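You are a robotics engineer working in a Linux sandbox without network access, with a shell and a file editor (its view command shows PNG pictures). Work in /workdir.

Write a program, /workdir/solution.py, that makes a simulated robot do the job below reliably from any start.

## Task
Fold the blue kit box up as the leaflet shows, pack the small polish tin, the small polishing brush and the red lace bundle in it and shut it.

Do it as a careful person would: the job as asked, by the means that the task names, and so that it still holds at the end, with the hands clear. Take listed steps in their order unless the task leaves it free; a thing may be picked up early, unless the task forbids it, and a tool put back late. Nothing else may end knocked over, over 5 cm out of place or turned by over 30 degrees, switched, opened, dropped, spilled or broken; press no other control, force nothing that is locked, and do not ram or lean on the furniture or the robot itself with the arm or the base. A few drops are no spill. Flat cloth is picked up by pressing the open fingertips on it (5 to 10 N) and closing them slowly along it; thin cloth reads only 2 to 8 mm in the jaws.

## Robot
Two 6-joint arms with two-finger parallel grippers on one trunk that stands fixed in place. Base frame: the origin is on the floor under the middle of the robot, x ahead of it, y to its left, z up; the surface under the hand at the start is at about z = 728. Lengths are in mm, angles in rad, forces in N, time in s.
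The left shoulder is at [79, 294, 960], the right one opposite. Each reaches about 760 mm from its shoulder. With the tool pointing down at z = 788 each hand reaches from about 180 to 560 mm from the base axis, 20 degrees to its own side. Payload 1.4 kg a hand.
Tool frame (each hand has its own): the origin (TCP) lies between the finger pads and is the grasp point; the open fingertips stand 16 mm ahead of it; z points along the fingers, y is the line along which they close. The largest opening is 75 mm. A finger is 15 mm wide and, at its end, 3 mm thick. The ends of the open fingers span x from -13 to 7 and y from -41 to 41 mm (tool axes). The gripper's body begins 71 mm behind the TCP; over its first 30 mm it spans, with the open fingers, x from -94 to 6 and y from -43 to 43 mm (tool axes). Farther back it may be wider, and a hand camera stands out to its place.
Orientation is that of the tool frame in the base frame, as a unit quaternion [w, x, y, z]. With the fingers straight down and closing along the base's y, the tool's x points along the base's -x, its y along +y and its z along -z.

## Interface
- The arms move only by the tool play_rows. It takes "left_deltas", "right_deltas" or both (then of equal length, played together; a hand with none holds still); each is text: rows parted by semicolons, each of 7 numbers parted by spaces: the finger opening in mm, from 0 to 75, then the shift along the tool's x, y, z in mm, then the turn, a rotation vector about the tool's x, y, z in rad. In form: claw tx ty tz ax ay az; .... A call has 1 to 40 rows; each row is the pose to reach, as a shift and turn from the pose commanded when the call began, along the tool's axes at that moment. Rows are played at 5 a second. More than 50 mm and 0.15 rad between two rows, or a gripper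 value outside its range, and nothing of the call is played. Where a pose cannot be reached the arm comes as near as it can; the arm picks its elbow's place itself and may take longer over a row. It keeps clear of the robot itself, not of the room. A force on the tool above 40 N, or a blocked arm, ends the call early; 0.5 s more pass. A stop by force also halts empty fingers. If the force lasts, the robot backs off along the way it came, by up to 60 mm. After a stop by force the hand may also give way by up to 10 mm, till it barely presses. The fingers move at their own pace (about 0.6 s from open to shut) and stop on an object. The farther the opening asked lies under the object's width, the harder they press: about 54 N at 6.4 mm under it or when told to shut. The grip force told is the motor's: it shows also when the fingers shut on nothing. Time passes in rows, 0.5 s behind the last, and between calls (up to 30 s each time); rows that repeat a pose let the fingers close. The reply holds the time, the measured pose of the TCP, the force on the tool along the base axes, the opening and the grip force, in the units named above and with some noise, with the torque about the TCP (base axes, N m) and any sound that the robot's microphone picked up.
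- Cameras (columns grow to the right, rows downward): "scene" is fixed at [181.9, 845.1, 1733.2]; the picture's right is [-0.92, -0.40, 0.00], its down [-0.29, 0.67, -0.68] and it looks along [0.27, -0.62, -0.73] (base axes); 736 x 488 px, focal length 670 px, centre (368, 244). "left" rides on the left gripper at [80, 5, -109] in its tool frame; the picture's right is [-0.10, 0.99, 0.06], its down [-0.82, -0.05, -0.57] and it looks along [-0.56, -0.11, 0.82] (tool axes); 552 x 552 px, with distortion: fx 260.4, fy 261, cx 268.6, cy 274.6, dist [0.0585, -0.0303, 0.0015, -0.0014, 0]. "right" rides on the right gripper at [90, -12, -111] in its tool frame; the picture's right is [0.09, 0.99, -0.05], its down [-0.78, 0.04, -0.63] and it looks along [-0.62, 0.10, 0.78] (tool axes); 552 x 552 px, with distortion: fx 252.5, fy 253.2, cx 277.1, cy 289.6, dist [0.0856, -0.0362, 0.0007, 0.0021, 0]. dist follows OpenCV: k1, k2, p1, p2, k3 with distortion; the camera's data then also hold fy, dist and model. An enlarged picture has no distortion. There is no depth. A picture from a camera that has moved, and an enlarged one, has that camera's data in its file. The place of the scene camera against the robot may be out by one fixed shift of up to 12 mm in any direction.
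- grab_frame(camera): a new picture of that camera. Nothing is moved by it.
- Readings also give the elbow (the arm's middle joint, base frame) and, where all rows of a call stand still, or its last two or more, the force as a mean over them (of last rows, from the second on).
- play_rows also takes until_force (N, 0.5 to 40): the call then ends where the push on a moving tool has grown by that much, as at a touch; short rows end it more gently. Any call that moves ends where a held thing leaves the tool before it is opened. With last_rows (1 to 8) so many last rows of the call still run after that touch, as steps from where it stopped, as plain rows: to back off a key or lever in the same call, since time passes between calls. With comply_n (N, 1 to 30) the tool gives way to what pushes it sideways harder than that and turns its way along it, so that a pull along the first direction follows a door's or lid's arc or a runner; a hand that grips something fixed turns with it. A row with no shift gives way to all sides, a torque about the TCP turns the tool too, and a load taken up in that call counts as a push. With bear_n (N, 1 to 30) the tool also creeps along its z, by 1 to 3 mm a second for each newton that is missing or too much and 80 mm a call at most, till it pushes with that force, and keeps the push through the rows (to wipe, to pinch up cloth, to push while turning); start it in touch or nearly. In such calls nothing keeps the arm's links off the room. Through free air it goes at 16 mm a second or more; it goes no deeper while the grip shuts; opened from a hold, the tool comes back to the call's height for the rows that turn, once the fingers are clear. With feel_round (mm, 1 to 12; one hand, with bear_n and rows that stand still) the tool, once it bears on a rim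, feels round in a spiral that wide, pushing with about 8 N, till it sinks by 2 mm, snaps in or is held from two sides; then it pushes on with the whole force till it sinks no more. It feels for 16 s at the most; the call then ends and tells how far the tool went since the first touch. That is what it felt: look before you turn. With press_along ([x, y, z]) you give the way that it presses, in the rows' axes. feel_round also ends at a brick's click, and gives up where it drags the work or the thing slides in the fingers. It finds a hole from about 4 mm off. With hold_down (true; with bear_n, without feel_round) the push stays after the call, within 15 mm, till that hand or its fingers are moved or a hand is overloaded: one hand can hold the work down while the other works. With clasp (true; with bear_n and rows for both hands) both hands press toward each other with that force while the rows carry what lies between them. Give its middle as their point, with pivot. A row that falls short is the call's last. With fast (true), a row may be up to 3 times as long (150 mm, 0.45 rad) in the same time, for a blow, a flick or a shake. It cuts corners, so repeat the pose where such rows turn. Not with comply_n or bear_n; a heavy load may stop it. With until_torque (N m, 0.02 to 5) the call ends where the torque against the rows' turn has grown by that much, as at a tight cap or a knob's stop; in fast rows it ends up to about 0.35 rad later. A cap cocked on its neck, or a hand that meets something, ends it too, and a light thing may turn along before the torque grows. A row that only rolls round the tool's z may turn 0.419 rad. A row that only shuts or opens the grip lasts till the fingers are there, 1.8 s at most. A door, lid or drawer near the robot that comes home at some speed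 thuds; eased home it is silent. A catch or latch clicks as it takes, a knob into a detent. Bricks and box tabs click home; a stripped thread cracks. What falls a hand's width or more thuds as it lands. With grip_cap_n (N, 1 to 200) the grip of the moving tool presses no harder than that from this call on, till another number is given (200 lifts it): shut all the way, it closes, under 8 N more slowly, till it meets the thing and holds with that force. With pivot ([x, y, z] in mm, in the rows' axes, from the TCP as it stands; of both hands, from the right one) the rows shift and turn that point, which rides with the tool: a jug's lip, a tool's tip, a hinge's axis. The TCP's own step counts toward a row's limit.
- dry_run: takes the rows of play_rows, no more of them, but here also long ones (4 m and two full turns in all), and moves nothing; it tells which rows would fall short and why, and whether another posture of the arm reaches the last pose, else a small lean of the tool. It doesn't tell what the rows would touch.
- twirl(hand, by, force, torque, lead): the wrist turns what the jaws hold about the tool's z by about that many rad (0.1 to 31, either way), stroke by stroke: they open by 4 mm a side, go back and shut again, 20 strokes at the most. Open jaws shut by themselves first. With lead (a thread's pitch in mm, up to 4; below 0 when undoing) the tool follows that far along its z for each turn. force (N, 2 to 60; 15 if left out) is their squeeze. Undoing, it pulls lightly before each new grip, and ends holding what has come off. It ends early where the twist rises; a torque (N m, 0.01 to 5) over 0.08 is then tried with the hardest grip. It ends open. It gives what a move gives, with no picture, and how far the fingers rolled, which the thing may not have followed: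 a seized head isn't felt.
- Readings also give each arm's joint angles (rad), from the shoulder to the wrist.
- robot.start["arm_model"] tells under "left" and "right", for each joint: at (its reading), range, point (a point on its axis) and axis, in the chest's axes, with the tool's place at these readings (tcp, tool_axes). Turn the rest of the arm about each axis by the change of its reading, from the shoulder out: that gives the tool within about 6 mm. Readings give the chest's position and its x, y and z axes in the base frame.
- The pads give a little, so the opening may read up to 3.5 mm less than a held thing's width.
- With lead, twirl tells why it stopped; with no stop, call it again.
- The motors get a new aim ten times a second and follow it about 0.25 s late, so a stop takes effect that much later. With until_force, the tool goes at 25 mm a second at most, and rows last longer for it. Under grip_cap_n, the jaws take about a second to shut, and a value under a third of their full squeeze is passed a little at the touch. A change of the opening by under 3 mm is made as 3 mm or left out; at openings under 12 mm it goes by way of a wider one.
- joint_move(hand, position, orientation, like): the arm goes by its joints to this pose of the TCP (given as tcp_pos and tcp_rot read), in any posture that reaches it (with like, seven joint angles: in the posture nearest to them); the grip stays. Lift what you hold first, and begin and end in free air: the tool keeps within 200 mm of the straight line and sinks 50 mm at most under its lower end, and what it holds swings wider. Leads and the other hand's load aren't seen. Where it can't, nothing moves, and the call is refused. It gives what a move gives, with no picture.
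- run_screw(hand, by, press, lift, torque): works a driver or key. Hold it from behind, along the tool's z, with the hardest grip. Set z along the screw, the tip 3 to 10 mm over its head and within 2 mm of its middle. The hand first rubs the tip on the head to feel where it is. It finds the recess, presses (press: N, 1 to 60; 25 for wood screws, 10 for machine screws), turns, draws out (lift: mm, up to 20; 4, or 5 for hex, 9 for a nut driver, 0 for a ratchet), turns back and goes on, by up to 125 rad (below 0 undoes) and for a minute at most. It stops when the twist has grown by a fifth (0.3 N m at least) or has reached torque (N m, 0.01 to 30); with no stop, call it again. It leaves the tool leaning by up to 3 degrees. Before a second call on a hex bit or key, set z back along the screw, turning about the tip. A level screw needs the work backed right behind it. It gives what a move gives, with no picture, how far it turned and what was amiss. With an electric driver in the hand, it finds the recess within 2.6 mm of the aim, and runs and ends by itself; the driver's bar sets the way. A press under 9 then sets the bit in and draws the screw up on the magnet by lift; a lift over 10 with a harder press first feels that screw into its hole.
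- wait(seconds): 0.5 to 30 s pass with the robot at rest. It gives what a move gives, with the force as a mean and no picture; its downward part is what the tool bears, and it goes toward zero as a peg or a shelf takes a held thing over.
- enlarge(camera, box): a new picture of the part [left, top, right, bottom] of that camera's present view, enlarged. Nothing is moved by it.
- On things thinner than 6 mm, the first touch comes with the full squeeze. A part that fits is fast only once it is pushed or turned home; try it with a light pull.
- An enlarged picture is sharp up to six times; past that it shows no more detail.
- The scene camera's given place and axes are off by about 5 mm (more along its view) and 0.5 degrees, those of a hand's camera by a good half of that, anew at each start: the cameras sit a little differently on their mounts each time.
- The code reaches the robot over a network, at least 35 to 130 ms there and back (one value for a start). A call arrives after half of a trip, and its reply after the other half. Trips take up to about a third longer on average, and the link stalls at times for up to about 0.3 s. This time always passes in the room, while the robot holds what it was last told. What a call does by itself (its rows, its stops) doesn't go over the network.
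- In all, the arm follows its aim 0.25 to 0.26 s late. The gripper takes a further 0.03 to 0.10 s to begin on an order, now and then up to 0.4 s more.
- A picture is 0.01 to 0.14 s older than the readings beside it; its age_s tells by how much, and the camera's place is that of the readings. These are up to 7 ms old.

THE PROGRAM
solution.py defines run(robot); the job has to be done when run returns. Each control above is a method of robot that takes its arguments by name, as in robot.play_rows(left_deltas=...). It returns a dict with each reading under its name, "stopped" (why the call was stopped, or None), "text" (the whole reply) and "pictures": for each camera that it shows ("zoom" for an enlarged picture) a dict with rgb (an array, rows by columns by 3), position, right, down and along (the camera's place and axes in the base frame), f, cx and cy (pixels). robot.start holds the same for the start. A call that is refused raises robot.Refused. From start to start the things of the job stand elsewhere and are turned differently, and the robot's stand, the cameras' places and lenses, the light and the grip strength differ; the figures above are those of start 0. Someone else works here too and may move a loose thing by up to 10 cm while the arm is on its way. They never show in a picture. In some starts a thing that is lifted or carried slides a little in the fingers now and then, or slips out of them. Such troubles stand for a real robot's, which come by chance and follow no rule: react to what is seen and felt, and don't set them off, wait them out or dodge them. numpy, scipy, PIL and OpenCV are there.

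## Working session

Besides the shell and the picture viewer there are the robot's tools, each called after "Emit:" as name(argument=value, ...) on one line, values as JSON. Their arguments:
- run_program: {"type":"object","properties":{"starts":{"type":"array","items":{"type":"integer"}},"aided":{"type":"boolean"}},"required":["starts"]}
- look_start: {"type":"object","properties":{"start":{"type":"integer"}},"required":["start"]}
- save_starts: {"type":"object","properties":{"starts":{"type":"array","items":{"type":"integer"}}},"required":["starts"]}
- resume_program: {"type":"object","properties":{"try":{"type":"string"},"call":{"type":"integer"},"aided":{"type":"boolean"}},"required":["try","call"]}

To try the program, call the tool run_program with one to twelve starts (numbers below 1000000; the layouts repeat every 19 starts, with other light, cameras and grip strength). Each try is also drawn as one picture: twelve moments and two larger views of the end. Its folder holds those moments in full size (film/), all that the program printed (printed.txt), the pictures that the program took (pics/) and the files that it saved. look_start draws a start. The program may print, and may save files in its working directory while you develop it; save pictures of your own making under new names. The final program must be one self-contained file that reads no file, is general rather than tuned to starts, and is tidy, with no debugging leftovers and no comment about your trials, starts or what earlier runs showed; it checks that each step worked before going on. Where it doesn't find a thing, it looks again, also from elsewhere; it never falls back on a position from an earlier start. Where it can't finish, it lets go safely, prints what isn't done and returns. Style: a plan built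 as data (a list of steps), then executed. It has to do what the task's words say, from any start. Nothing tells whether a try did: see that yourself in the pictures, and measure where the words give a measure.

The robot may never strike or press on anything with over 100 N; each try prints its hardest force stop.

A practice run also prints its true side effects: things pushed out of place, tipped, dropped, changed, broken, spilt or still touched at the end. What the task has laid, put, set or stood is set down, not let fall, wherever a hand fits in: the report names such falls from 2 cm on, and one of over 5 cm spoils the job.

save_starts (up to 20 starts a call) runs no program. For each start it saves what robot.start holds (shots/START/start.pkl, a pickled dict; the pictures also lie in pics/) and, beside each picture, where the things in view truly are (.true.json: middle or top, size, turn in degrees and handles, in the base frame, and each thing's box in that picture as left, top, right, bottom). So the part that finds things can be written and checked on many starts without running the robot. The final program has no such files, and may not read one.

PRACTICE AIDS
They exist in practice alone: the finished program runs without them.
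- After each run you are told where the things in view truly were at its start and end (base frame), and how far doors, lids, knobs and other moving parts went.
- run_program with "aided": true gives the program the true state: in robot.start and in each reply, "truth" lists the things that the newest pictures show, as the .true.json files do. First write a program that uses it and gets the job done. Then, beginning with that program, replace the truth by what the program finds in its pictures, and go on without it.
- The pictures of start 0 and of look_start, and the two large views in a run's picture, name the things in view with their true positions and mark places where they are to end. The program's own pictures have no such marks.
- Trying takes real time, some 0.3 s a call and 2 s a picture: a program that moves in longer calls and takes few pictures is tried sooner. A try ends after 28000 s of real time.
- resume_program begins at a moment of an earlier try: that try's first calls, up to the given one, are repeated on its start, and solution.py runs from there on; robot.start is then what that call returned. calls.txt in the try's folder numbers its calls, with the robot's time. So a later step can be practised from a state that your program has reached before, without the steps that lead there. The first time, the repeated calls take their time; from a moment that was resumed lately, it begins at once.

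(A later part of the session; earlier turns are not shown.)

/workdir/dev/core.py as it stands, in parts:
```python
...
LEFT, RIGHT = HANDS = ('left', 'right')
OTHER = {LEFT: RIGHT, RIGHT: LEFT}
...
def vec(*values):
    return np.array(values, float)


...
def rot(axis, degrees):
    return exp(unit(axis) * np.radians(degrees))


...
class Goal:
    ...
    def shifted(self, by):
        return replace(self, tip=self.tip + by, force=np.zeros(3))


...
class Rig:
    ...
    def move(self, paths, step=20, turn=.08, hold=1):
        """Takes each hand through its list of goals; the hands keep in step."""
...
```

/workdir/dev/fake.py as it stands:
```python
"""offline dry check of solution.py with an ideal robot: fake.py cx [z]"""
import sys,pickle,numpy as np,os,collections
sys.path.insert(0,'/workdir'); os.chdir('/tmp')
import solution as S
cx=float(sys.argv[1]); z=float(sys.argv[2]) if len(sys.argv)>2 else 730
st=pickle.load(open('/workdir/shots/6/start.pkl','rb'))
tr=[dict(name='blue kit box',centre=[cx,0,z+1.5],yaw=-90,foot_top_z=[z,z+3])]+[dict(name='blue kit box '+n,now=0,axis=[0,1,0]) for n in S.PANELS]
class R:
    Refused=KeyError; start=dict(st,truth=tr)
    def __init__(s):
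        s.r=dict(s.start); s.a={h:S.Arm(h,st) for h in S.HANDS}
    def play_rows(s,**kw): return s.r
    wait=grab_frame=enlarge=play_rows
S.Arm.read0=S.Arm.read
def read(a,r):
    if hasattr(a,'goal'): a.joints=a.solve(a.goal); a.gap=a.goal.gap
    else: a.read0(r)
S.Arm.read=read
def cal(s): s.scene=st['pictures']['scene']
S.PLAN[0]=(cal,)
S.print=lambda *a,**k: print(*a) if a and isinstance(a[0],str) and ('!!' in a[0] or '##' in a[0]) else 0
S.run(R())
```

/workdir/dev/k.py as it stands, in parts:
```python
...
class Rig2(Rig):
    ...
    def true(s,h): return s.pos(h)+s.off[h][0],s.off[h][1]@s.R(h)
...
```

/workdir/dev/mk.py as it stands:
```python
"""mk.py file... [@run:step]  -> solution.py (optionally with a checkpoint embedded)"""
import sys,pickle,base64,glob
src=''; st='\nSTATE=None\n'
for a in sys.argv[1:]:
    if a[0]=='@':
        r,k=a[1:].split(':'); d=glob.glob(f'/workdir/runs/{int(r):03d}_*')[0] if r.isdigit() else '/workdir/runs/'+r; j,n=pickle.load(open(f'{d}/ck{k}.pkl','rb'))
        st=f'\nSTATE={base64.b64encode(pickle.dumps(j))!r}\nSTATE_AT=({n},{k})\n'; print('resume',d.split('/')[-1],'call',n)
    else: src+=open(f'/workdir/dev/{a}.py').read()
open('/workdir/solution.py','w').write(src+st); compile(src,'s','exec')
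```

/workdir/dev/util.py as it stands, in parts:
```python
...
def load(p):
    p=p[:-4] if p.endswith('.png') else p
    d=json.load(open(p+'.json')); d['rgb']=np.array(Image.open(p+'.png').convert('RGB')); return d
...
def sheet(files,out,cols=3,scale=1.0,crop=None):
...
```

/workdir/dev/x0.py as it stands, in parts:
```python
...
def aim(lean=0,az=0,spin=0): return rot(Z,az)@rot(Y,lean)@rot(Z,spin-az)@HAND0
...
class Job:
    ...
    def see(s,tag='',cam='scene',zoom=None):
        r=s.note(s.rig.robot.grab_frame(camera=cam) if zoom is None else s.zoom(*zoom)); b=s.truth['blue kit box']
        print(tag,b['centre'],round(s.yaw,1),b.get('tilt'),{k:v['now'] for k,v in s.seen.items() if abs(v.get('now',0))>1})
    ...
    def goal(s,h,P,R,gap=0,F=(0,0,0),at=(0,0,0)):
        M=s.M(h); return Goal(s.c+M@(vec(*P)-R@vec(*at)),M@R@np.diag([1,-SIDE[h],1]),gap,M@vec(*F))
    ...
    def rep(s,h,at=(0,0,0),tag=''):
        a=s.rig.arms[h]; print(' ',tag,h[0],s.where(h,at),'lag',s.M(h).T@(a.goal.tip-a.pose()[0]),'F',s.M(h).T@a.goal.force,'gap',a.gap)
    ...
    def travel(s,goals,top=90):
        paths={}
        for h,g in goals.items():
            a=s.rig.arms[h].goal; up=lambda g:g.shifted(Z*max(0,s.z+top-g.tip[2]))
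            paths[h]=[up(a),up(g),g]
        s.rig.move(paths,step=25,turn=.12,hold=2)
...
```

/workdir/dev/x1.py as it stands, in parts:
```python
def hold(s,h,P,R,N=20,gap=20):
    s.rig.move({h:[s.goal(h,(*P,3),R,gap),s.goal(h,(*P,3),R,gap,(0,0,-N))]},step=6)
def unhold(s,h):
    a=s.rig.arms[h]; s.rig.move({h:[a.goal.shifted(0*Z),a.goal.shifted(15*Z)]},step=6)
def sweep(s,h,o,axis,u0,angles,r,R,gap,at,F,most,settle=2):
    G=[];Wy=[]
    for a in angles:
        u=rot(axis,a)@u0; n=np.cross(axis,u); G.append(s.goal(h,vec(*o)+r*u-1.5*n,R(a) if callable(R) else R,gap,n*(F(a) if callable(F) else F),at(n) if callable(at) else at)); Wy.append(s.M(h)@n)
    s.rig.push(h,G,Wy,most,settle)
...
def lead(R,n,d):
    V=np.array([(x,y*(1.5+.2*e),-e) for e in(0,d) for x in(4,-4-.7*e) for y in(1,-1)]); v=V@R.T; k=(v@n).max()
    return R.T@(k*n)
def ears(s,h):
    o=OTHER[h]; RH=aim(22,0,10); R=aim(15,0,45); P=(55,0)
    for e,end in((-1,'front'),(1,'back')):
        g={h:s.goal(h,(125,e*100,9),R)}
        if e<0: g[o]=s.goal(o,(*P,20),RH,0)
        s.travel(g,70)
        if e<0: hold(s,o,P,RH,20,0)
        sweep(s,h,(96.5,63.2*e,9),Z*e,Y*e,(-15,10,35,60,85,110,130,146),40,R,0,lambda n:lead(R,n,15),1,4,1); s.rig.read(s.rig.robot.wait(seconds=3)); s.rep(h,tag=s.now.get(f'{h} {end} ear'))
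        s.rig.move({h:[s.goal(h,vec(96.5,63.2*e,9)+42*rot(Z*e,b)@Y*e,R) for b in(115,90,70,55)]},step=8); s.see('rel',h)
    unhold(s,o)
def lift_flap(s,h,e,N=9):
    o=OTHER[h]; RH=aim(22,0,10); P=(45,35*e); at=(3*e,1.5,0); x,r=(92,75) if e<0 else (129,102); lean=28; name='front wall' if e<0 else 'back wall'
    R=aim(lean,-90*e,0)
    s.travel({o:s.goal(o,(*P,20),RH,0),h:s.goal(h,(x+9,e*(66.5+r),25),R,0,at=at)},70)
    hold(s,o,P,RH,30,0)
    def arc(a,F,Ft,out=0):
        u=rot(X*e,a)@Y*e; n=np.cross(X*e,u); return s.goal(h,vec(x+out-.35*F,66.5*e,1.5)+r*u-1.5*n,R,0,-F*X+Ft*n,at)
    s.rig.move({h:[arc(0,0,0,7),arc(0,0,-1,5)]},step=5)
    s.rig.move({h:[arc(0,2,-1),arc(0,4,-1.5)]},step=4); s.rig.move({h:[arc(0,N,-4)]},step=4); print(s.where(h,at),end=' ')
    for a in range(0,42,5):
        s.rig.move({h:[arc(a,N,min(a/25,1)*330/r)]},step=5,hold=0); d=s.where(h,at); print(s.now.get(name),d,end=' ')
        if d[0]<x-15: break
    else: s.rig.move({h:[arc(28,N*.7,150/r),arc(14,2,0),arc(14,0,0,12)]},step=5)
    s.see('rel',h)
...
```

```bash
cd /workdir/dev; python3 - <<'E'
import json
d=json.load(open('/workdir/shots/15/pics/000_scene.true.json'))
for t in (d if isinstance(d,list) else d.get('things',d)):
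    if 'ear' in t['name'] or 'wall' in t['name'] or 'side' in t['name']: print(t)
E
cat > x2.py <<'E'
def probe(s,h):
    o=OTHER[h]; RH=aim(22,0,10); R=aim(15,0,45); P=(55,0); e=-1
    s.travel({h:s.goal(h,(125,e*100,12),R),o:s.goal(o,(*P,20),RH,0)},70)
    hold(s,o,P,RH,20,0)
    for a in (-15,-5,5,15,25,35):
        sweep(s,h,(96.5,63.2*e,12),Z*e,Y*e,(a,),40,R,0,lambda n:lead(R,n,15),0,4,0); s.rep(h,tag={k:v for k,v in s.now.items() if k in('right side','right front ear','front wall','wall top','inner wall')})
        if a==15:
            s.see('',h); s.see('',zoom=((90,-90,10),60)); s.see('',o); print([s.truth[k] for k in ('right front ear','wall top','front wall','inner wall','right side')])
PLAN=PLAN[:5]+[(probe,RIGHT)]
E
python3 mk.py core flat x0 x1 x2 @25:5
```

```text
{'name': 'blue kit box inside', 'top': [465.0, -5.0, 741.0], 'size': [166.0, 96.0], 'yaw': -92.0}
{'name': 'blue kit box right front ear', 'centre': [367.0, -120.0, 739.0], 'handles': [[345.0, -115.0, 739.0]], 'moves': 'turns', 'axis': [0.04, 1.0, 0.0], 'pivot': [395.0, -122.0, 739.0], 'now': -0.0, 'shut_open': [90.0, 0.0]}
{'name': 'blue kit box inner wall', 'centre': [323.0, 1.0, 739.0], 'handles': [[308.0, 2.0, 739.0]], 'moves': 'turns', 'axis': [0.04, 1.0, 0.0], 'pivot': [345.0, 0.0, 739.0], 'now': 0.0, 'shut_open': [90.0, 0.0], 'box': [422, 270, 471, 349]}
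{'name': 'blue kit box wall top', 'centre': [348.0, 0.0, 739.0], 'moves': 'turns', 'axis': [0.04, 1.0, 0.0], 'pivot': [352.0, 0.0, 739.0], 'now': -0.0, 'shut_open': [90.0, 0.0], 'box': [419, 320, 429, 343]}
{'name': 'blue kit box front wall', 'centre': [374.0, -1.0, 739.0], 'moves': 'turns', 'axis': [0.04, 1.0, 0.0], 'pivot': [396.0, -2.0, 739.0], 'now': -0.0, 'shut_open': [90.0, 0.0], 'box': [395, 286, 426, 343]}
{'name': 'blue kit box right side', 'centre': [458.0, -124.0, 739.0], 'moves': 'turns', 'axis': [-1.0, 0.04, 0.0], 'pivot': [459.0, -101.0, 739.0], 'now': 0.0, 'shut_open': [90.0, 0.0], 'box': [365, 221, 406, 246]}
{'name': 'blue kit box left front ear', 'centre': [376.0, 118.0, 739.0], 'handles': [[354.0, 110.0, 739.0]], 'moves': 'turns', 'axis': [0.04, 1.0, 0.0], 'pivot': [405.0, 117.0, 739.0], 'now': -0.0, 'shut_open': [90.0, 0.0], 'box': [385, 336, 423, 361]}
{'name': 'blue kit box right back ear', 'centre': [547.0, -127.0, 739.0], 'handles': [[566.0, -124.0, 739.0]], 'moves': 'turns', 'axis': [-0.04, -1.0, 0.0], 'pivot': [521.0, -127.0, 739.0], 'now': 0.0, 'shut_open': [90.0, 0.0], 'box': [342, 217, 372, 236]}
{'name': 'blue kit box left side', 'centre': [468.0, 114.0, 739.0], 'moves': 'turns', 'axis': [1.0, -0.04, 0.0], 'pivot': [467.0, 92.0, 739.0], 'now': 0.0, 'shut_open': [90.0, 0.0], 'box': [320, 314, 393, 355]}
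{'name': 'blue kit box back wall', 'centre': [552.0, -8.0, 739.0], 'moves': 'turns', 'axis': [-0.04, -1.0, 0.0], 'pivot': [530.0, -7.0, 739.0], 'now': -0.0, 'shut_open': [90.0, 0.0], 'box': [306, 231, 363, 314]}
{'name': 'blue kit box left back ear', 'centre': [556.0, 111.0, 739.0], 'handles': [[575.0, 101.0, 739.0]], 'moves': 'turns', 'axis': [-0.04, -1.0, 0.0], 'pivot': [531.0, 112.0, 739.0], 'now': 0.0, 'shut_open': [90.0, 0.0], 'box': [297, 307, 329, 333]}
resume 025_start6 call 91
```

Emit:
resume_program(try="025_start6", call=91, aided=true)

```text
start 6: the program ran to its end; ended at 170 s after 11 calls; force stops 0; side effects: kit box is still touched; kit box right front ear is still touched; picture: runs/027_start6/film.png
truly, at the start (base frame, mm): blue kit box middle [394.0, 36.0, 741.0], turned -90.0 degrees; small polish tin middle [453.0, 265.0, 749.0], turned 18.0 degrees; blue kit box inside top [396.0, 36.0, 742.0], turned -90.0 degrees; small polishing brush middle [353.0, 343.0, 750.0], turned 163.0 degrees; red lace bundle middle [319.0, -270.0, 748.0], turned -14.0 degrees; blue kit box right front ear middle [302.0, -83.0, 741.0], turned to -0.0 degrees (shut 90.0, open 0.0); blue kit box wall top middle [279.0, 37.0, 741.0], turned to -0.0 degrees (shut 90.0, open 0.0); blue kit box inner wall middle [254.0, 37.0, 741.0], turned to 0.0 degrees (shut 90.0, open 0.0); blue kit box front wall middle [305.0, 36.0, 741.0], turned to -0.0 degrees (shut 90.0, open 0.0); blue kit box left front ear middle [303.0, 155.0, 741.0], turned to -0.0 degrees (shut 90.0, open 0.0); blue kit box right side middle [393.0, -83.0, 741.0], turned to 0.0 degrees (shut 90.0, open 0.0); blue kit box left side middle [395.0, 155.0, 741.0], turned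 to 0.0 degrees (shut 90.0, open 0.0); blue kit box left back ear middle [484.0, 154.0, 741.0], turned to 0.0 degrees (shut 90.0, open 0.0); blue kit box right back ear middle [482.0, -84.0, 741.0], turned to 0.0 degrees (shut 90.0, open 0.0); blue kit box back wall middle [483.0, 35.0, 741.0], turned to -0.0 degrees (shut 90.0, open 0.0); blue kit box left lid wing middle [571.0, 143.0, 741.0], turned to 0.0 degrees (shut 90.0, open 0.0)
truly, at the end (base frame, mm): blue kit box middle [395.0, 35.0, 741.0], turned -90.0 degrees; blue kit box inside top [396.0, 35.0, 742.0], turned -90.0 degrees; small polishing brush middle [353.0, 343.0, 750.0], turned 163.0 degrees; red lace bundle middle [319.0, -270.0, 748.0], turned -14.0 degrees; blue kit box right front ear middle [303.0, -50.0, 762.0], turned to 7.5 degrees (shut 90.0, open 0.0); blue kit box left side middle [396.0, 133.0, 764.0], turned to 86.9 degrees (shut 90.0, open 0.0); blue kit box left back ear middle [484.0, 138.0, 763.0], turned to -12.8 degrees (shut 90.0, open 0.0); blue kit box left front ear middle [305.0, 140.0, 763.0], turned to -12.8 degrees (shut 90.0, open 0.0); blue kit box right side middle [394.0, -55.0, 763.0], turned to 106.8 degrees (shut 90.0, open 0.0); blue kit box wall top middle [280.0, 36.0, 741.0], turned to 0.1 degrees (shut 90.0, open 0.0); blue kit box front wall middle [305.0, 36.0, 741.0], turned to -0.8 degrees (shut 90.0, open 0.0); blue kit box back wall middle [484.0, 35.0, 741.0], turned to 0.2 degrees (shut 90.0, open 0.0); blue kit box inner wall middle [254.0, 37.0, 741.0], turned to 0.5 degrees (shut 90.0, open 0.0); blue kit box right back ear middle [482.0, -61.0, 764.0], turned to -13.1 degrees (shut 90.0, open 0.0); blue kit box left lid wing middle [572.0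, 143.0, 741.0], turned to 0.0 degrees (shut 90.0, open 0.0); blue kit box lid middle [568.0, 34.0, 741.0], turned to -0.0 degrees (shut 90.0, open 0.0)
truly, parts that move: blue kit box right front ear turns from 90 (shut) to 0 (open) degrees: -0 at the start, -13 to 7.6 on the way, 7.5 at the end; blue kit box wall top turns from 90 (shut) to 0 (open) degrees: -0 at the start, -0 to 0.1 on the way, 0.1 at the end; blue kit box inner wall turns from 90 (shut) to 0 (open) degrees: 0 at the start, 0 to 0.5 on the way, 0.5 at the end; blue kit box front wall turns from 90 (shut) to 0 (open) degrees: -0 at the start, -0.8 to -0 on the way, -0.8 at the end; blue kit box left front ear turns from 90 (shut) to 0 (open) degrees: -0 at the start, -12.8 to -0 on the way, -12.8 at the end; blue kit box right side turns from 90 (shut) to 0 (open) degrees: 0 at the start, 0 to 106.8 on the way, 106.8 at the end; blue kit box left side turns from 90 (shut) to 0 (open) degrees: 0 at the start, 0 to 86.9 on the way, 86.9 at the end; blue kit box left back ear turns from 90 (shut) to 0 (open) degrees: 0 at the start, -12.9 to 0 on the way, -12.8 at the end
ight side': 88.1, 'front wall': 0.0, 'wall top': 0.0, 'inner wall': -0.0} r [116.9 -97.5  13.2] lag [-1.9 -2.1 -1.2] F [0. 0. 0.] gap 0.0
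  {'right front ear': -3.9, 'right side': 93.3, 'front wall': 0.0, 'wall top': -0.0, 'inner wall': -0.0} r [112.4 -99.6  13. ] lag [-2.5 -2.6 -1. ] F [0. 0. 0.] gap 0.0
  {'right front ear': -1.0, 'right side': 98.5, 'front wall': 0.0, 'wall top': -0.0, 'inner wall': -0.0} r [ 107.3 -101.8   12.7] lag [-3.2 -2.2 -0.7] F [0. 0. 0.] gap 0.0
  {'right front ear': 6.2, 'right side': 101.8, 'front wall': 0.0, 'wall top': -0.0, 'inner wall': -0.0} r [ 101.6 -104.7   12. ] lag [-3.8 -0.3  0. ] F [0. 0. 0.] gap 0.0
 [395.0, 35.0, 741.0] -90.6 0 {'right front ear': 6.4, 'left side': 86.9, 'left back ear': -12.8, 'left front ear': -12.8, 'right side': 101.8, 'right back ear': -13.1}
 [395.0, 35.0, 741.0] -90.6 0 {'right front ear': 6.4, 'left side': 86.9, 'left back ear': -12.8, 'left front ear': -12.8, 'right side': 101.8, 'right back ear': -13.1}
 [395.0, 35.0, 741.0] -90.6 0 {'right front ear': 6.4, 'left side': 86.9, 'left back ear': -12.8, 'left front ear': -12.8, 'right side': 101.8, 'right back ear': -13.1}
[{'name': 'blue kit box right front ear', 'centre': [302.0, -53.0, 762.0], 'handles': [[280.0, -51.0, 757.0]], 'moves': 'turns', 'axis': [0.0, -0.2, -0.98], 'pivot': [331.0, -56.0, 763.0], 'now': 6.4, 'shut_open': [90.0, 0.0]}, {'name': 'blue kit box wall top', 'centre': [280.0, 36.0, 741.0], 'moves': 'turns', 'axis': [0.01, 1.0, 0.0], 'pivot': [283.0, 36.0, 741.0], 'now': -0.0, 'shut_open': [90.0, 0.0]}, {'name': 'blue kit box front wall', 'centre': [305.0, 36.0, 741.0], 'moves': 'turns', 'axis': [0.01, 1.0, 0.0], 'pivot': [328.0, 36.0, 741.0], 'now': 0.0, 'shut_open': [90.0, 0.0]}, {'name': 'blue kit box inner wall', 'centre': [254.0, 37.0, 741.0], 'handles': [[240.0, 37.0, 741.0]], 'moves': 'turns', 'axis': [0.01, 1.0, 0.0], 'pivot': [276.0, 36.0, 741.0], 'now': -0.0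, 'shut_open': [90.0, 0.0]}, {'name': 'blue kit box right side', 'centre': [394.0, -57.0, 763.0], 'moves': 'turns', 'axis': [-1.0, 0.01, 0.0], 'pivot': [394.0, -61.0, 741.0], 'now': 101.8, 'shut_open': [90.0, 0.0]}]
  {'right front ear': 7.6, 'right side': 102.6, 'front wall': -0.0, 'wall top': -0.0, 'inner wall': 0.0} r [ 100.9 -105.4   12.3] lag [-9.8  0.6 -0.3] F [0. 0. 0.] gap 0.0
  {'right front ear': 7.5, 'right side': 106.8, 'wall top': 0.1, 'front wall': -0.8, 'inner wall': 0.5} r [  97.9 -105.7   12.1] lag [-13.6   2.2  -0.1] F [0. 0. 0.] gap 0.0
```

```bash
cd /workdir/dev; python3 - <<'E'
s=open('x1.py').read()
a=s.index('def ears'); b=s.index('def lift_flap')
s=s[:a]+'''def ears(s,h):
    o=OTHER[h]; RH=aim(22,0,10); P=(55,0); z=14
    for e,end in((-1,'front'),(1,'back')):
        R=lambda a:aim(np.interp(a,(30,70,110),(30,20,14)),e*max(a,0),np.clip(90+e*(a-90),0,140))
        g={h:s.goal(h,(125,e*103,z),R(0))}
        if e<0: g[o]=s.goal(o,(*P,20),RH,0)
        s.travel(g,70)
        if e<0: hold(s,o,P,RH,20,0)
        for A in (-15,10),(35,),(60,),(85,),(110,),(130,146):
            sweep(s,h,(96.5,63.2*e,z),Z*e,Y*e,[a-3 for a in A],40,R,0,(0,0,0),1,3,int(A[0]>120)); s.rep(h,tag=(s.now.get(f'{h} {end} ear'),s.now.get(f'{h} side')))
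        s.rig.read(s.rig.robot.wait(seconds=3))
        s.rig.move({h:[s.goal(h,vec(96.5,63.2*e,z)+42*rot(Z*e,b)@Y*e,R(146)) for b in(115,90,70,55)]},step=8); s.see('rel',h)
    unhold(s,o)
'''+s[b:]
open('x1.py','w').write(s)
E
python3 mk.py core flat x0 x1; python3 fake.py 365;python3 fake.py 425; python3 mk.py core flat x0 x1 @25:5
```

```text
## 0 cal
## 1 lift_side right
## 2 side right
## 3 lift_side left
## 4 side left
## 5 ears right
  !! right body -6 table 61 
  !! right body -5 table 61 
  !! right body -12 table 59 
  !! right body -23 table 55 
  !! right body -21 table 56 
  !! right body -2 table 62 
  !! right body -6 table 70 
  !! right body 144 table 55 [0.46, 1.53, 0.24, 1.59, 0.34, 0.58]
  !! right body 134 table 62 [0.57, 1.51, 0.24, 1.63, 0.2, 0.89]
  !! right body 149 table 67 [0.58, 1.41, 0.44, 1.53, 0.18, 0.95]
  !! arms -17
## 6 ears left
  !! left body -6 table 61 
  !! right body 82 table 69 [0.63, 1.16, 0.72, 1.5, 0.07, 1.36]
  !! arms -18
  !! left body -5 table 61 
  !! left body -12 table 59 
  !! left body -23 table 55 
  !! left body -21 table 56 
  !! left body -2 table 62 
  !! left body -6 table 70 
  !! left body 144 table 55 [-0.46, 1.53, 0.24, 1.59, -0.34, -0.58]
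  !! left body 134 table 62 [-0.57, 1.51, 0.24, 1.63, -0.2, -0.89]
  !! left body 149 table 67 [-0.58, 1.41, 0.44, 1.53, -0.18, -0.95]
  !! arms -11
## 7 lift_flap right -1
  !! arms -13
## 8 raise_flap right -1
  !! right body 4 table 37 
  !! right body 4 table 33 
  !! right body -11 table 37 
  !! right body -20 table 50 
  !! right body -17 table 65 
  !! right body -13 table 26 
  !! right body -14 table 31 
  !! right body -23 table 48 
  !! right body -16 table 65 
  !! right body -3 table 79 
  !! right body -14 table 68 
## 0 cal
## 1 lift_side right
## 2 side right
## 3 lift_side left
## 4 side left
## 5 ears right
  !! right body 155 table 53 [0.3, 1.54, 0.24, 1.5, 0.5, 0.29]
  !! right body 148 table 55 [0.41, 1.53, 0.24, 1.6, 0.33, 0.62]
  !! right body 140 table 62 [0.51, 1.52, 0.24, 1.64, 0.19, 0.95]
  !! right body 133 table 67 [0.59, 1.51, 0.24, 1.63, 0.07, 1.29]
  !! right body 130 table 70 [0.62, 1.45, 0.36, 1.58, 0.01, 1.53]
  !! right body 127 table 68 [0.6, 1.51, 0.24, 1.62, -0.09, 1.84]
  !! arms -9
## 6 ears left
  !! right body 137 table 69 [0.48, 1.4, 0.24, 1.62, 0.29, 0.62]
  !! arms -6
  !! left body 155 table 53 [-0.3, 1.54, 0.24, 1.5, -0.5, -0.29]
  !! left body 148 table 55 [-0.41, 1.53, 0.24, 1.6, -0.33, -0.62]
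  !! left body 140 table 62 [-0.51, 1.52, 0.24, 1.64, -0.19, -0.95]
  !! left body 133 table 67 [-0.59, 1.51, 0.24, 1.63, -0.07, -1.29]
  !! left body 130 table 70 [-0.62, 1.45, 0.36, 1.58, -0.01, -1.53]
  !! left body 127 table 68 [-0.6, 1.51, 0.24, 1.62, 0.09, -1.84]
  !! arms -2
## 7 lift_flap right -1
  !! left body 107 table 69 [-0.52, 1.27, 0.49, 1.51, -0.27, -0.7]
  !! arms -7
## 8 raise_flap right -1
resume 025_start6 call 91
```

```bash
cd /workdir/dev; python3 - <<'E'
s=open('x1.py').read()
s=s.replace("R=lambda a:aim(np.interp(a,(30,70,110),(30,20,14)),e*max(a,0),np.clip(90+e*(a-90),0,140))","R=lambda a:aim(np.interp(a,(50,110),(30,12)),0,np.clip(90+e*(a-90),10,100 if e>0 else 140))")
open('x1.py','w').write(s)
E
python3 mk.py core flat x0 x1; python3 fake.py 365|head -20;python3 fake.py 425; python3 mk.py core flat x0 x1 @25:5
```

```text
## 0 cal
## 1 lift_side right
## 2 side right
## 3 lift_side left
## 4 side left
## 5 ears right
  !! right body -6 table 61 
  !! right body -5 table 61 
  !! right body -6 table 61 
  !! right body -4 table 61 
  !! right body 4 table 63 
## 6 ears left
  !! left body -6 table 61 
  !! left body -5 table 61 
  !! left body -6 table 61 
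  !! left body -4 table 61 
  !! left body 4 table 63 
## 7 lift_flap right -1
## 8 raise_flap right -1
  !! right body 4 table 37 
## 0 cal
## 1 lift_side right
## 2 side right
## 3 lift_side left
## 4 side left
## 5 ears right
## 6 ears left
## 7 lift_flap right -1
## 8 raise_flap right -1
resume 025_start6 call 91
```

Emit:
resume_program(try="025_start6", call=91, aided=true)

```text
start 6: the program ran to its end; ended at 323 s after 81 calls; force stops 0; side effects: kit box is still touched; picture: runs/028_start6/film.png
truly, at the start (base frame, mm): blue kit box middle [394.0, 36.0, 741.0], turned -90.0 degrees; small polish tin middle [453.0, 265.0, 749.0], turned 18.0 degrees; blue kit box inside top [396.0, 36.0, 742.0], turned -90.0 degrees; small polishing brush middle [353.0, 343.0, 750.0], turned 163.0 degrees; red lace bundle middle [319.0, -270.0, 748.0], turned -14.0 degrees; blue kit box right front ear middle [302.0, -83.0, 741.0], turned to -0.0 degrees (shut 90.0, open 0.0); blue kit box wall top middle [279.0, 37.0, 741.0], turned to -0.0 degrees (shut 90.0, open 0.0); blue kit box inner wall middle [254.0, 37.0, 741.0], turned to 0.0 degrees (shut 90.0, open 0.0); blue kit box front wall middle [305.0, 36.0, 741.0], turned to -0.0 degrees (shut 90.0, open 0.0); blue kit box left front ear middle [303.0, 155.0, 741.0], turned to -0.0 degrees (shut 90.0, open 0.0); blue kit box right side middle [393.0, -83.0, 741.0], turned to 0.0 degrees (shut 90.0, open 0.0); blue kit box left side middle [395.0, 155.0, 741.0], turned to 0.0 degrees (shut 90.0, open 0.0); blue kit box left back ear middle [484.0, 154.0, 741.0], turned to 0.0 degrees (shut 90.0, open 0.0); blue kit box right back ear middle [482.0, -84.0, 741.0], turned to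 0.0 degrees (shut 90.0, open 0.0); blue kit box back wall middle [483.0, 35.0, 741.0], turned to -0.0 degrees (shut 90.0, open 0.0); blue kit box left lid wing middle [571.0, 143.0, 741.0], turned to 0.0 degrees (shut 90.0, open 0.0)
truly, at the end (base frame, mm): blue kit box middle [405.0, 33.0, 741.0], turned -85.0 degrees; blue kit box inside top [407.0, 33.0, 742.0], turned -85.0 degrees; small polishing brush middle [353.0, 343.0, 750.0], turned 163.0 degrees; red lace bundle middle [319.0, -270.0, 748.0], turned -14.0 degrees; blue kit box left front ear middle [336.0, 103.0, 770.0], turned to 90.4 degrees (shut 90.0, open 0.0); blue kit box left side middle [397.0, 135.0, 762.0], turned to 73.4 degrees (shut 90.0, open 0.0); blue kit box front wall middle [316.0, 25.0, 741.0], turned to 0.0 degrees (shut 90.0, open 0.0); blue kit box right front ear middle [332.0, -48.0, 764.0], turned to 54.2 degrees (shut 90.0, open 0.0); blue kit box wall top middle [291.0, 23.0, 741.0], turned to -0.0 degrees (shut 90.0, open 0.0); blue kit box left back ear middle [461.0, 116.0, 769.0], turned to 91.6 degrees (shut 90.0, open 0.0); blue kit box inner wall middle [265.0, 21.0, 741.0], turned to -0.0 degrees (shut 90.0, open 0.0); blue kit box right side middle [413.0, -64.0, 763.0], turned to 87.5 degrees (shut 90.0, open 0.0); blue kit box back wall middle [494.0, 40.0, 741.0], turned to 0.0 degrees (shut 90.0, open 0.0); blue kit box lid middle [578.0, 47.0, 741.0], turned to -0.0 degrees (shut 90.0, open 0.0); blue kit box left lid wing middle [572.0, 156.0, 741.0], turned to 0.0 degrees (shut 90.0, open 0.0); blue kit box right lid wing middle [590.0, -61.0, 741.0], turned to 0.0 degrees (shut 90.0, open 0.0)
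truly, parts that move: blue kit box right front ear turns from 90 (shut) to 0 (open) degrees: -0 at the start, -13 to 94.1 on the way, 54.2 at the end; blue kit box wall top turns from 90 (shut) to 0 (open) degrees: -0 at the start, -0 to -0 on the way, -0 at the end; blue kit box inner wall turns from 90 (shut) to 0 (open) degrees: 0 at the start, 0 to 0 on the way, -0 at the end; blue kit box front wall turns from 90 (shut) to 0 (open) degrees: -0 at the start, -0 to -0 on the way, 0 at the end; blue kit box left front ear turns from 90 (shut) to 0 (open) degrees: -0 at the start, -12.8 to 155.8 on the way, 90.4 at the end; blue kit box right side turns from 90 (shut) to 0 (open) degrees: 0 at the start, 0 to 93.1 on the way, 87.5 at the end; blue kit box left side turns from 90 (shut) to 0 (open) degrees: 0 at the start, 0 to 91.2 on the way, 73.4 at the end; blue kit box left back ear turns from 90 (shut) to 0 (open) degrees: 0 at the start, -12.9 to 156.9 on the way, 91.6 at the end
75.1) r [72.6 29.1 12.4] lag [-1.4  3.1  1.6] F [ 0.6 -0.2  0.9] gap 0.0
rel [405.0, 33.0, 741.0] -85.4 0 {'right back ear': 91.7, 'left side': 86.9, 'right side': 74.8, 'left back ear': -12.8, 'left front ear': -12.8}
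## 6 ears left
  (15.6, 86.9) l [  91.4 -101.2   15.3] lag [ 1.8 -1.9 -1.3] F [-0.4 -0.1  1.6] gap 0.0
  (36.4, 87.8) l [ 75.5 -96.7  13.2] lag [ 1.1 -1.2  0.8] F [-0.8  0.5  0. ] gap 0.0
  (65.3, 89.0) l [ 61.5 -84.4  13.8] lag [ 2.3 -1.8  0.2] F [-0.5  0.8  0. ] gap 0.0
  (101.0, 91.2) l [ 56.3 -68.5  15. ] lag [ 0.8 -1.8 -1. ] F [-0.1  1.   0. ] gap 0.0
  (129.1, 90.4) l [ 57.4 -50.1  15.9] lag [ 0.4 -2.9 -1.9] F [0.3 1.  0. ] gap 0.0
  (155.4, 76.3) l [ 71.8 -31.9  14. ] lag [-0.6 -0.3  0. ] F [ 0.4  0.3 -0.7] gap 0.0
rel [405.0, 33.0, 741.0] -85.4 0 {'left front ear': 103.9, 'right side': 74.8, 'right back ear': 91.7, 'right front ear': 54.7, 'left side': 76.1, 'left back ear': -12.8}
  (14.3, 80.6) l [ 92.8 105.1  18.1] lag [ 0.4 -2.  -4.1] F [-0.6 -0.2  0.3] gap 0.0
  (37.7, 86.1) l [76.6 97.4 10.6] lag [-0.   0.5  3.4] F [-0.8 -0.5  0. ] gap 0.0
  (64.1, 86.7) l [63.  88.2 12.5] lag [ 0.8 -1.9  1.5] F [-0.5 -0.8  0. ] gap 0.0
  (103.8, 89.3) l [55.  70.8 13. ] lag [ 2.1 -0.5  1. ] F [-0.1 -1.   0. ] gap 0.0
  (134.9, 88.6) l [58.4 51.1 12.8] lag [-0.6  1.8  1.2] F [ 0.3 -1.   0. ] gap 0.0
  (156.5, 73.5) l [74.2 30.  12.9] lag [-3.   2.2  1.1] F [ 0.4 -0.4  1.1] gap 0.0
rel [405.0, 33.0, 741.0] -85.4 0 {'left back ear': 91.6, 'right side': 74.8, 'right back ear': 91.7, 'right front ear': 54.7, 'left side': 73.4, 'left front ear': 90.4}
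## 7 lift_flap right -1
[  76.7 -142.7   29.7] 0.0 [  74.1 -142.7   30.8] rel [405.0, 33.0, 741.0] -85.4 0 {'left front ear': 90.4, 'left side': 73.4, 'right front ear': 54.7, 'left back ear': 91.6, 'right side': 92.2, 'right back ear': 91.7}
## 8 raise_flap right -1
  0.0 r [  94.6 -148.5   17.5] lag [-17.7   5.5 -13.4] F [-1.  0.  0.] gap 30.0
  0.0 r [  76.7 -120.5   50. ] lag [-0.8 -4.1 -1.5] F [-0.4  0.9 -0.3] gap 30.0
  0.0 r [  94.8 -141.    13.7] lag [-16.8  -0.5  -5.7] F [0. 0. 0.] gap 0.0
   r [ 78.2 -58.1  76.5] lag [-0.2  0.6 -0.5] F [-0.9  0.5 -1.1] gap 0.0
top [405.0, 33.0, 741.0] -85.4 0 {'left front ear': 90.4, 'left side': 73.4, 'right front ear': 54.2, 'right side': 87.5, 'left back ear': 91.6, 'right back ear': 91.7}
rel [405.0, 33.0, 741.0] -85.4 0 {'left front ear': 90.4, 'left side': 73.4, 'right front ear': 54.2, 'left back ear': 91.6, 'right side': 87.5, 'right back ear': 91.7}
```

```bash
cd /workdir; head -20 runs/028_start6/printed.txt; ls runs/028_start6/pics | tail -20; cd dev; python3 -c "
from util import *
import glob
f=sorted(glob.glob('/workdir/runs/028_start6/pics/*.png'))[-7:]
sheet(f[:6],'/tmp/s.png',3,.8)"
```

```text
## 5 ears right
  (12.4, 87.0) r [  92.5 -101.4   14.6] lag [ 0.6 -1.6 -0.6] F [-0.7  0.1 -0.1] gap 0.0
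  (35.3, 87.0) r [ 75.5 -96.2  15.6] lag [ 1.1 -1.8 -1.6] F [-0.8  0.5  0. ] gap 0.0
  (63.6, 88.2) r [ 62.5 -84.8  15.4] lag [ 1.2 -1.5 -1.4] F [-0.5  0.8  0. ] gap 0.0
  (94.0, 92.6) r [ 56.5 -72.   14.3] lag [ 0.6  1.7 -0.3] F [-0.1  1.   0. ] gap 0.0
  (94.0, 92.7) r [ 56.7 -71.6  14.3] lag [ 1.2 18.6 -0.3] F [0.3 1.  0. ] gap 0.0
  (94.1, 93.1) r [ 57.5 -59.4  21.5] lag [13.7 27.3 -7.5] F [ 1.4  3.1 -1.2] gap 0.0
rel [406.0, 33.0, 741.0] -85.4 0 {'right front ear': 70.3, 'left side': 86.9, 'left back ear': -12.8, 'left front ear': -12.8, 'right side': 91.3, 'right back ear': -13.1}
  (13.2, 87.3) r [ 90.5 104.   20.8] lag [ 2.6 -0.9 -6.8] F [-0.5 -0.1  0.4] gap 0.0
  (38.0, 88.0) r [76.3 94.4  9.9] lag [0.3 3.6 4.1] F [-0.8 -0.5  0. ] gap 0.0
  (60.9, 90.0) r [63.1 84.4 10.3] lag [0.7 1.8 3.7] F [-0.5 -0.8  0. ] gap 0.0
  (103.0, 92.3) r [55.8 70.3 11.8] lag [ 1.3 -0.1  2.2] F [-0.1 -1.   0. ] gap 0.0
  (136.5, 91.1) r [58.5 50.2 11.6] lag [-0.7  2.7  2.4] F [ 0.3 -1.   0. ] gap 0.0
  (156.6, 75.1) r [72.6 29.1 12.4] lag [-1.4  3.1  1.6] F [ 0.6 -0.2  0.9] gap 0.0
rel [405.0, 33.0, 741.0] -85.4 0 {'right back ear': 91.7, 'left side': 86.9, 'right side': 74.8, 'left back ear': -12.8, 'left front ear': -12.8}
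## 6 ears left
  (15.6, 86.9) l [  91.4 -101.2   15.3] lag [ 1.8 -1.9 -1.3] F [-0.4 -0.1  1.6] gap 0.0
  (36.4, 87.8) l [ 75.5 -96.7  13.2] lag [ 1.1 -1.2  0.8] F [-0.8  0.5  0. ] gap 0.0
  (65.3, 89.0) l [ 61.5 -84.4  13.8] lag [ 2.3 -1.8  0.2] F [-0.5  0.8  0. ] gap 0.0
  (101.0, 91.2) l [ 56.3 -68.5  15. ] lag [ 0.8 -1.8 -1. ] F [-0.1  1.   0. ] gap 0.0
132_right.json
132_right.png
147_right.json
147_right.png
165_left.json
165_left.png
180_left.json
180_left.png
189_right.json
189_right.png
207_right.json
207_right.png
209_zoom.json
209_zoom.png
```

View /tmp/s.png

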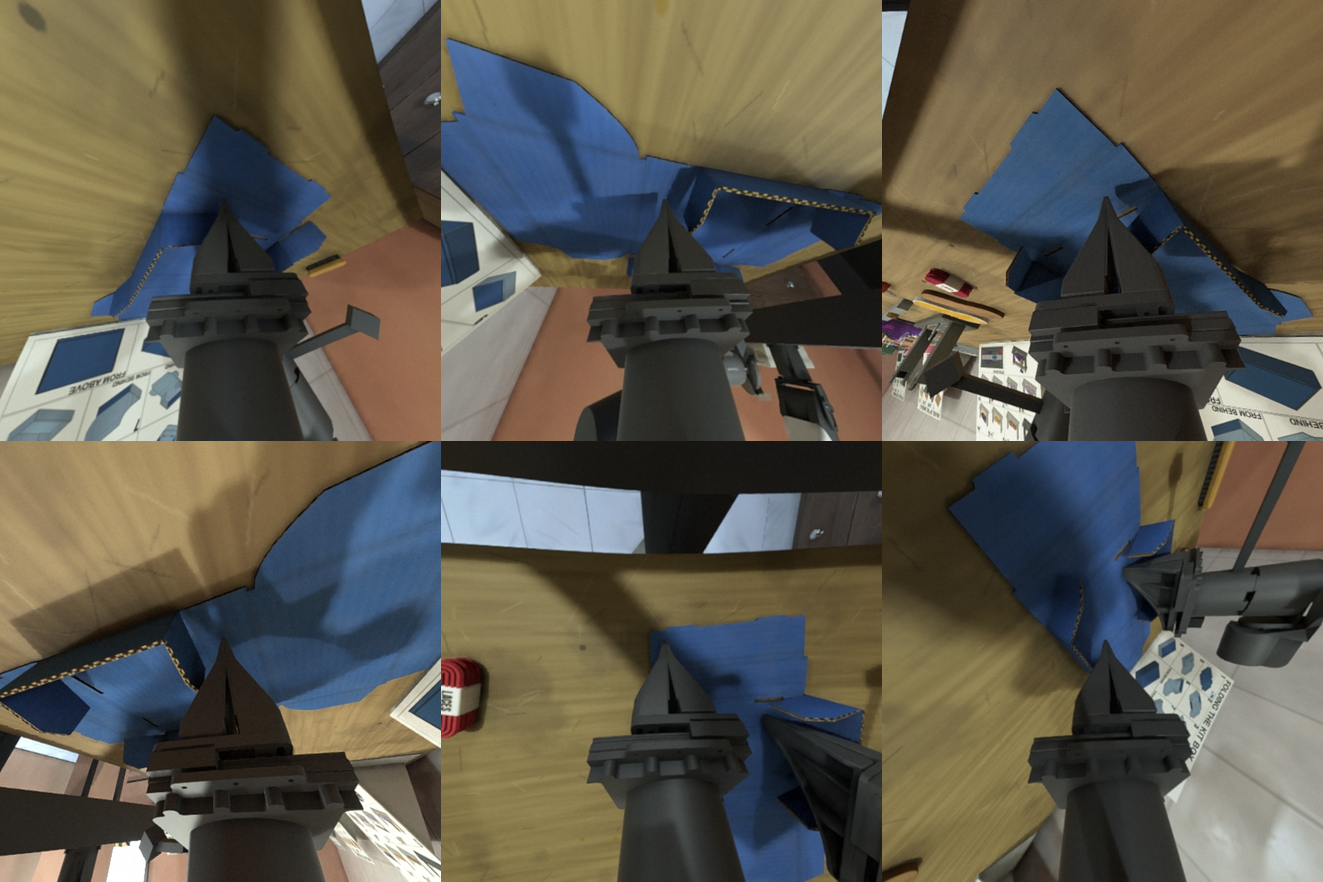

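```bash
cd /workdir/dev; cp x1.py old/x1_a.py; python3 - <<'E'
s=open('x1.py').read()
a=s.index('def ears')
s=s[:a]+'''def ears(s,h):
    o=OTHER[h]; RH=aim(22,0,10); P=(55,0)
    for e,end in((-1,'front'),(1,'back')):
        R=lambda a:aim(np.interp(a,(50,110),(30,12)),0,np.clip(90+e*(a-90),10,100 if e>0 else 140))
        g={h:s.goal(h,(125,e*106,12),R(0))}
        if e<0: g[o]=s.goal(o,(*P,20),RH,0)
        s.travel(g,70)
        if e<0: hold(s,o,P,RH,20,0)
        arc=lambda a,r,z,F=1,b=None:s.goal(h,vec(96.5,63.2*e,z)+r*rot(Z*e,a)@Y*e,R(b or a),0,F*rot(Z*e,a)@-X)
        for A in [(-15,45,12),(10,45,12),(35,45,12)],[(55,43,14)],[(75,40,18)],[(95,37,22)],[(115,37,22),(136,38,20)]:
            s.rig.move({h:[arc(*a) for a in A]},step=6); s.rep(h,tag=(s.now.get(f'{h} {end} ear'),s.now.get(f'{h} side')))
        s.rig.read(s.rig.robot.wait(seconds=3))
        s.rig.move({h:[arc(b,42,20,0,136) for b in(115,90,70,50)]},step=8); s.see('rel',h)
    unhold(s,o)
def tip(s,e,lean,by):
    P=vec(98,-20 if e<0 else 0,20); R=aim(lean,-90*e,0); o=vec(0,66.5*e,1.5); name='front wall' if e<0 else 'back wall'
    s.travel({h:s.goal(h,P-45*R[:,2],R,36) for h in HANDS})
    s.rig.move({h:[s.goal(h,P,R,36)] for h in HANDS},step=10); s.rig.move({h:[s.goal(h,P,R,0)] for h in HANDS},hold=3); s.rep(LEFT); s.rep(RIGHT)
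    arc=lambda h,a:s.goal(h,o+rot(X,-e*a)@(P-o),rot(X,-e*a)@R,0,(0,0,-min(a/8,3)))
    for A in (10,20),(30,40),(50,by):
        s.rig.move({h:[arc(h,a) for a in A] for h in HANDS}); s.rep(RIGHT,tag=(a:=A[-1],s.now.get(name)))
    s.rig.read(s.rig.robot.wait(seconds=3)); print([(t['name'][13:],t.get('now',t.get('tilt'))) for t in s.rig.robot.grab_frame(camera='scene')['truth']])
    s.rig.move({h:[arc(h,a).shifted(0*Z) for a in np.linspace(by,0,7)] for h in HANDS})
    s.rig.move({h:[s.goal(h,P,R,30)] for h in HANDS},hold=3); s.rig.move({h:[s.goal(h,P-50*R[:,2],R,30)] for h in HANDS}); s.see('rel',RIGHT); s.see('rel',LEFT)
PLAN=[(Job.calibrate,),(lift_side,RIGHT),(side,RIGHT),(lift_side,LEFT),(side,LEFT),(ears,RIGHT),(ears,LEFT),(tip,-1,25,60)]
'''
open('x1.py','w').write(s)
E
python3 mk.py core flat x0 x1; python3 fake.py 380|tail -n +6;python3 fake.py 425|tail -n +6; python3 mk.py core flat x0 x1 @25:5
```

```text
## 5 ears right
  !! right body 5 table 59 
## 6 ears left
  !! left body 5 table 59 
## 7 tip -1 25 60
  !! left body 179 table 89 [-0.43, 1.17, 0.86, 1.51, -0.18, 0.4]
  !! right body 100 table 89 [0.43, 1.17, 0.86, 1.51, 0.18, -0.4]
  !! left body -24 table 85 
  !! right body -24 table 85 
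  !! left body -24 table 48 
  !! right body -24 table 48 
  !! left body 158 table 63 [-0.43, 1.18, 0.83, 1.53, -0.18, 0.39]
  !! right body 158 table 63 [0.43, 1.18, 0.83, 1.53, 0.18, -0.39]
## 5 ears right
## 6 ears left
## 7 tip -1 25 60
  !! left body 156 table 89 [-0.4, 1.49, 0.24, 1.82, -0.17, 0.36]
  !! right body 144 table 89 [0.4, 1.48, 0.24, 1.82, 0.17, -0.36]
  !! left body 146 table 48 [-0.41, 1.46, 0.46, 1.63, -0.17, 0.38]
  !! right body 146 table 48 [0.41, 1.46, 0.46, 1.63, 0.17, -0.38]
  !! left body 159 table 48 [-0.41, 1.46, 0.46, 1.63, -0.17, 0.38]
  !! right body 159 table 48 [0.41, 1.46, 0.46, 1.63, 0.17, -0.38]
  !! left body 21 table 48 [-0.41, 1.46, 0.46, 1.63, -0.17, 0.38]
  !! right body 21 table 48 [0.41, 1.46, 0.46, 1.63, 0.17, -0.38]
  !! left body 159 table 48 [-0.41, 1.46, 0.46, 1.63, -0.17, 0.38]
  !! right body 159 table 48 [0.41, 1.46, 0.46, 1.63, 0.17, -0.38]
  !! left body 148 table 63 [-0.39, 1.48, 0.24, 1.83, -0.16, 0.36]
  !! right body 148 table 63 [0.39, 1.48, 0.24, 1.83, 0.16, -0.36]
resume 025_start6 call 91
```

```bash
cd /workdir/dev; sed -i 's/(tip,-1,25,60)/(tip,-1,17,48)/; s/(30,40),(50,by)/(30,),(40,by)/' x1.py;python3 mk.py core flat x0 x1; python3 fake.py 394|tail -n +8; python3 mk.py core flat x0 x1 @25:5
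```

```text
## 7 tip -1 17 48
  !! left body 5 table 93 
  !! right body 5 table 93 
  !! left body 5 table 62 
  !! right body 5 table 62 
resume 025_start6 call 91
```

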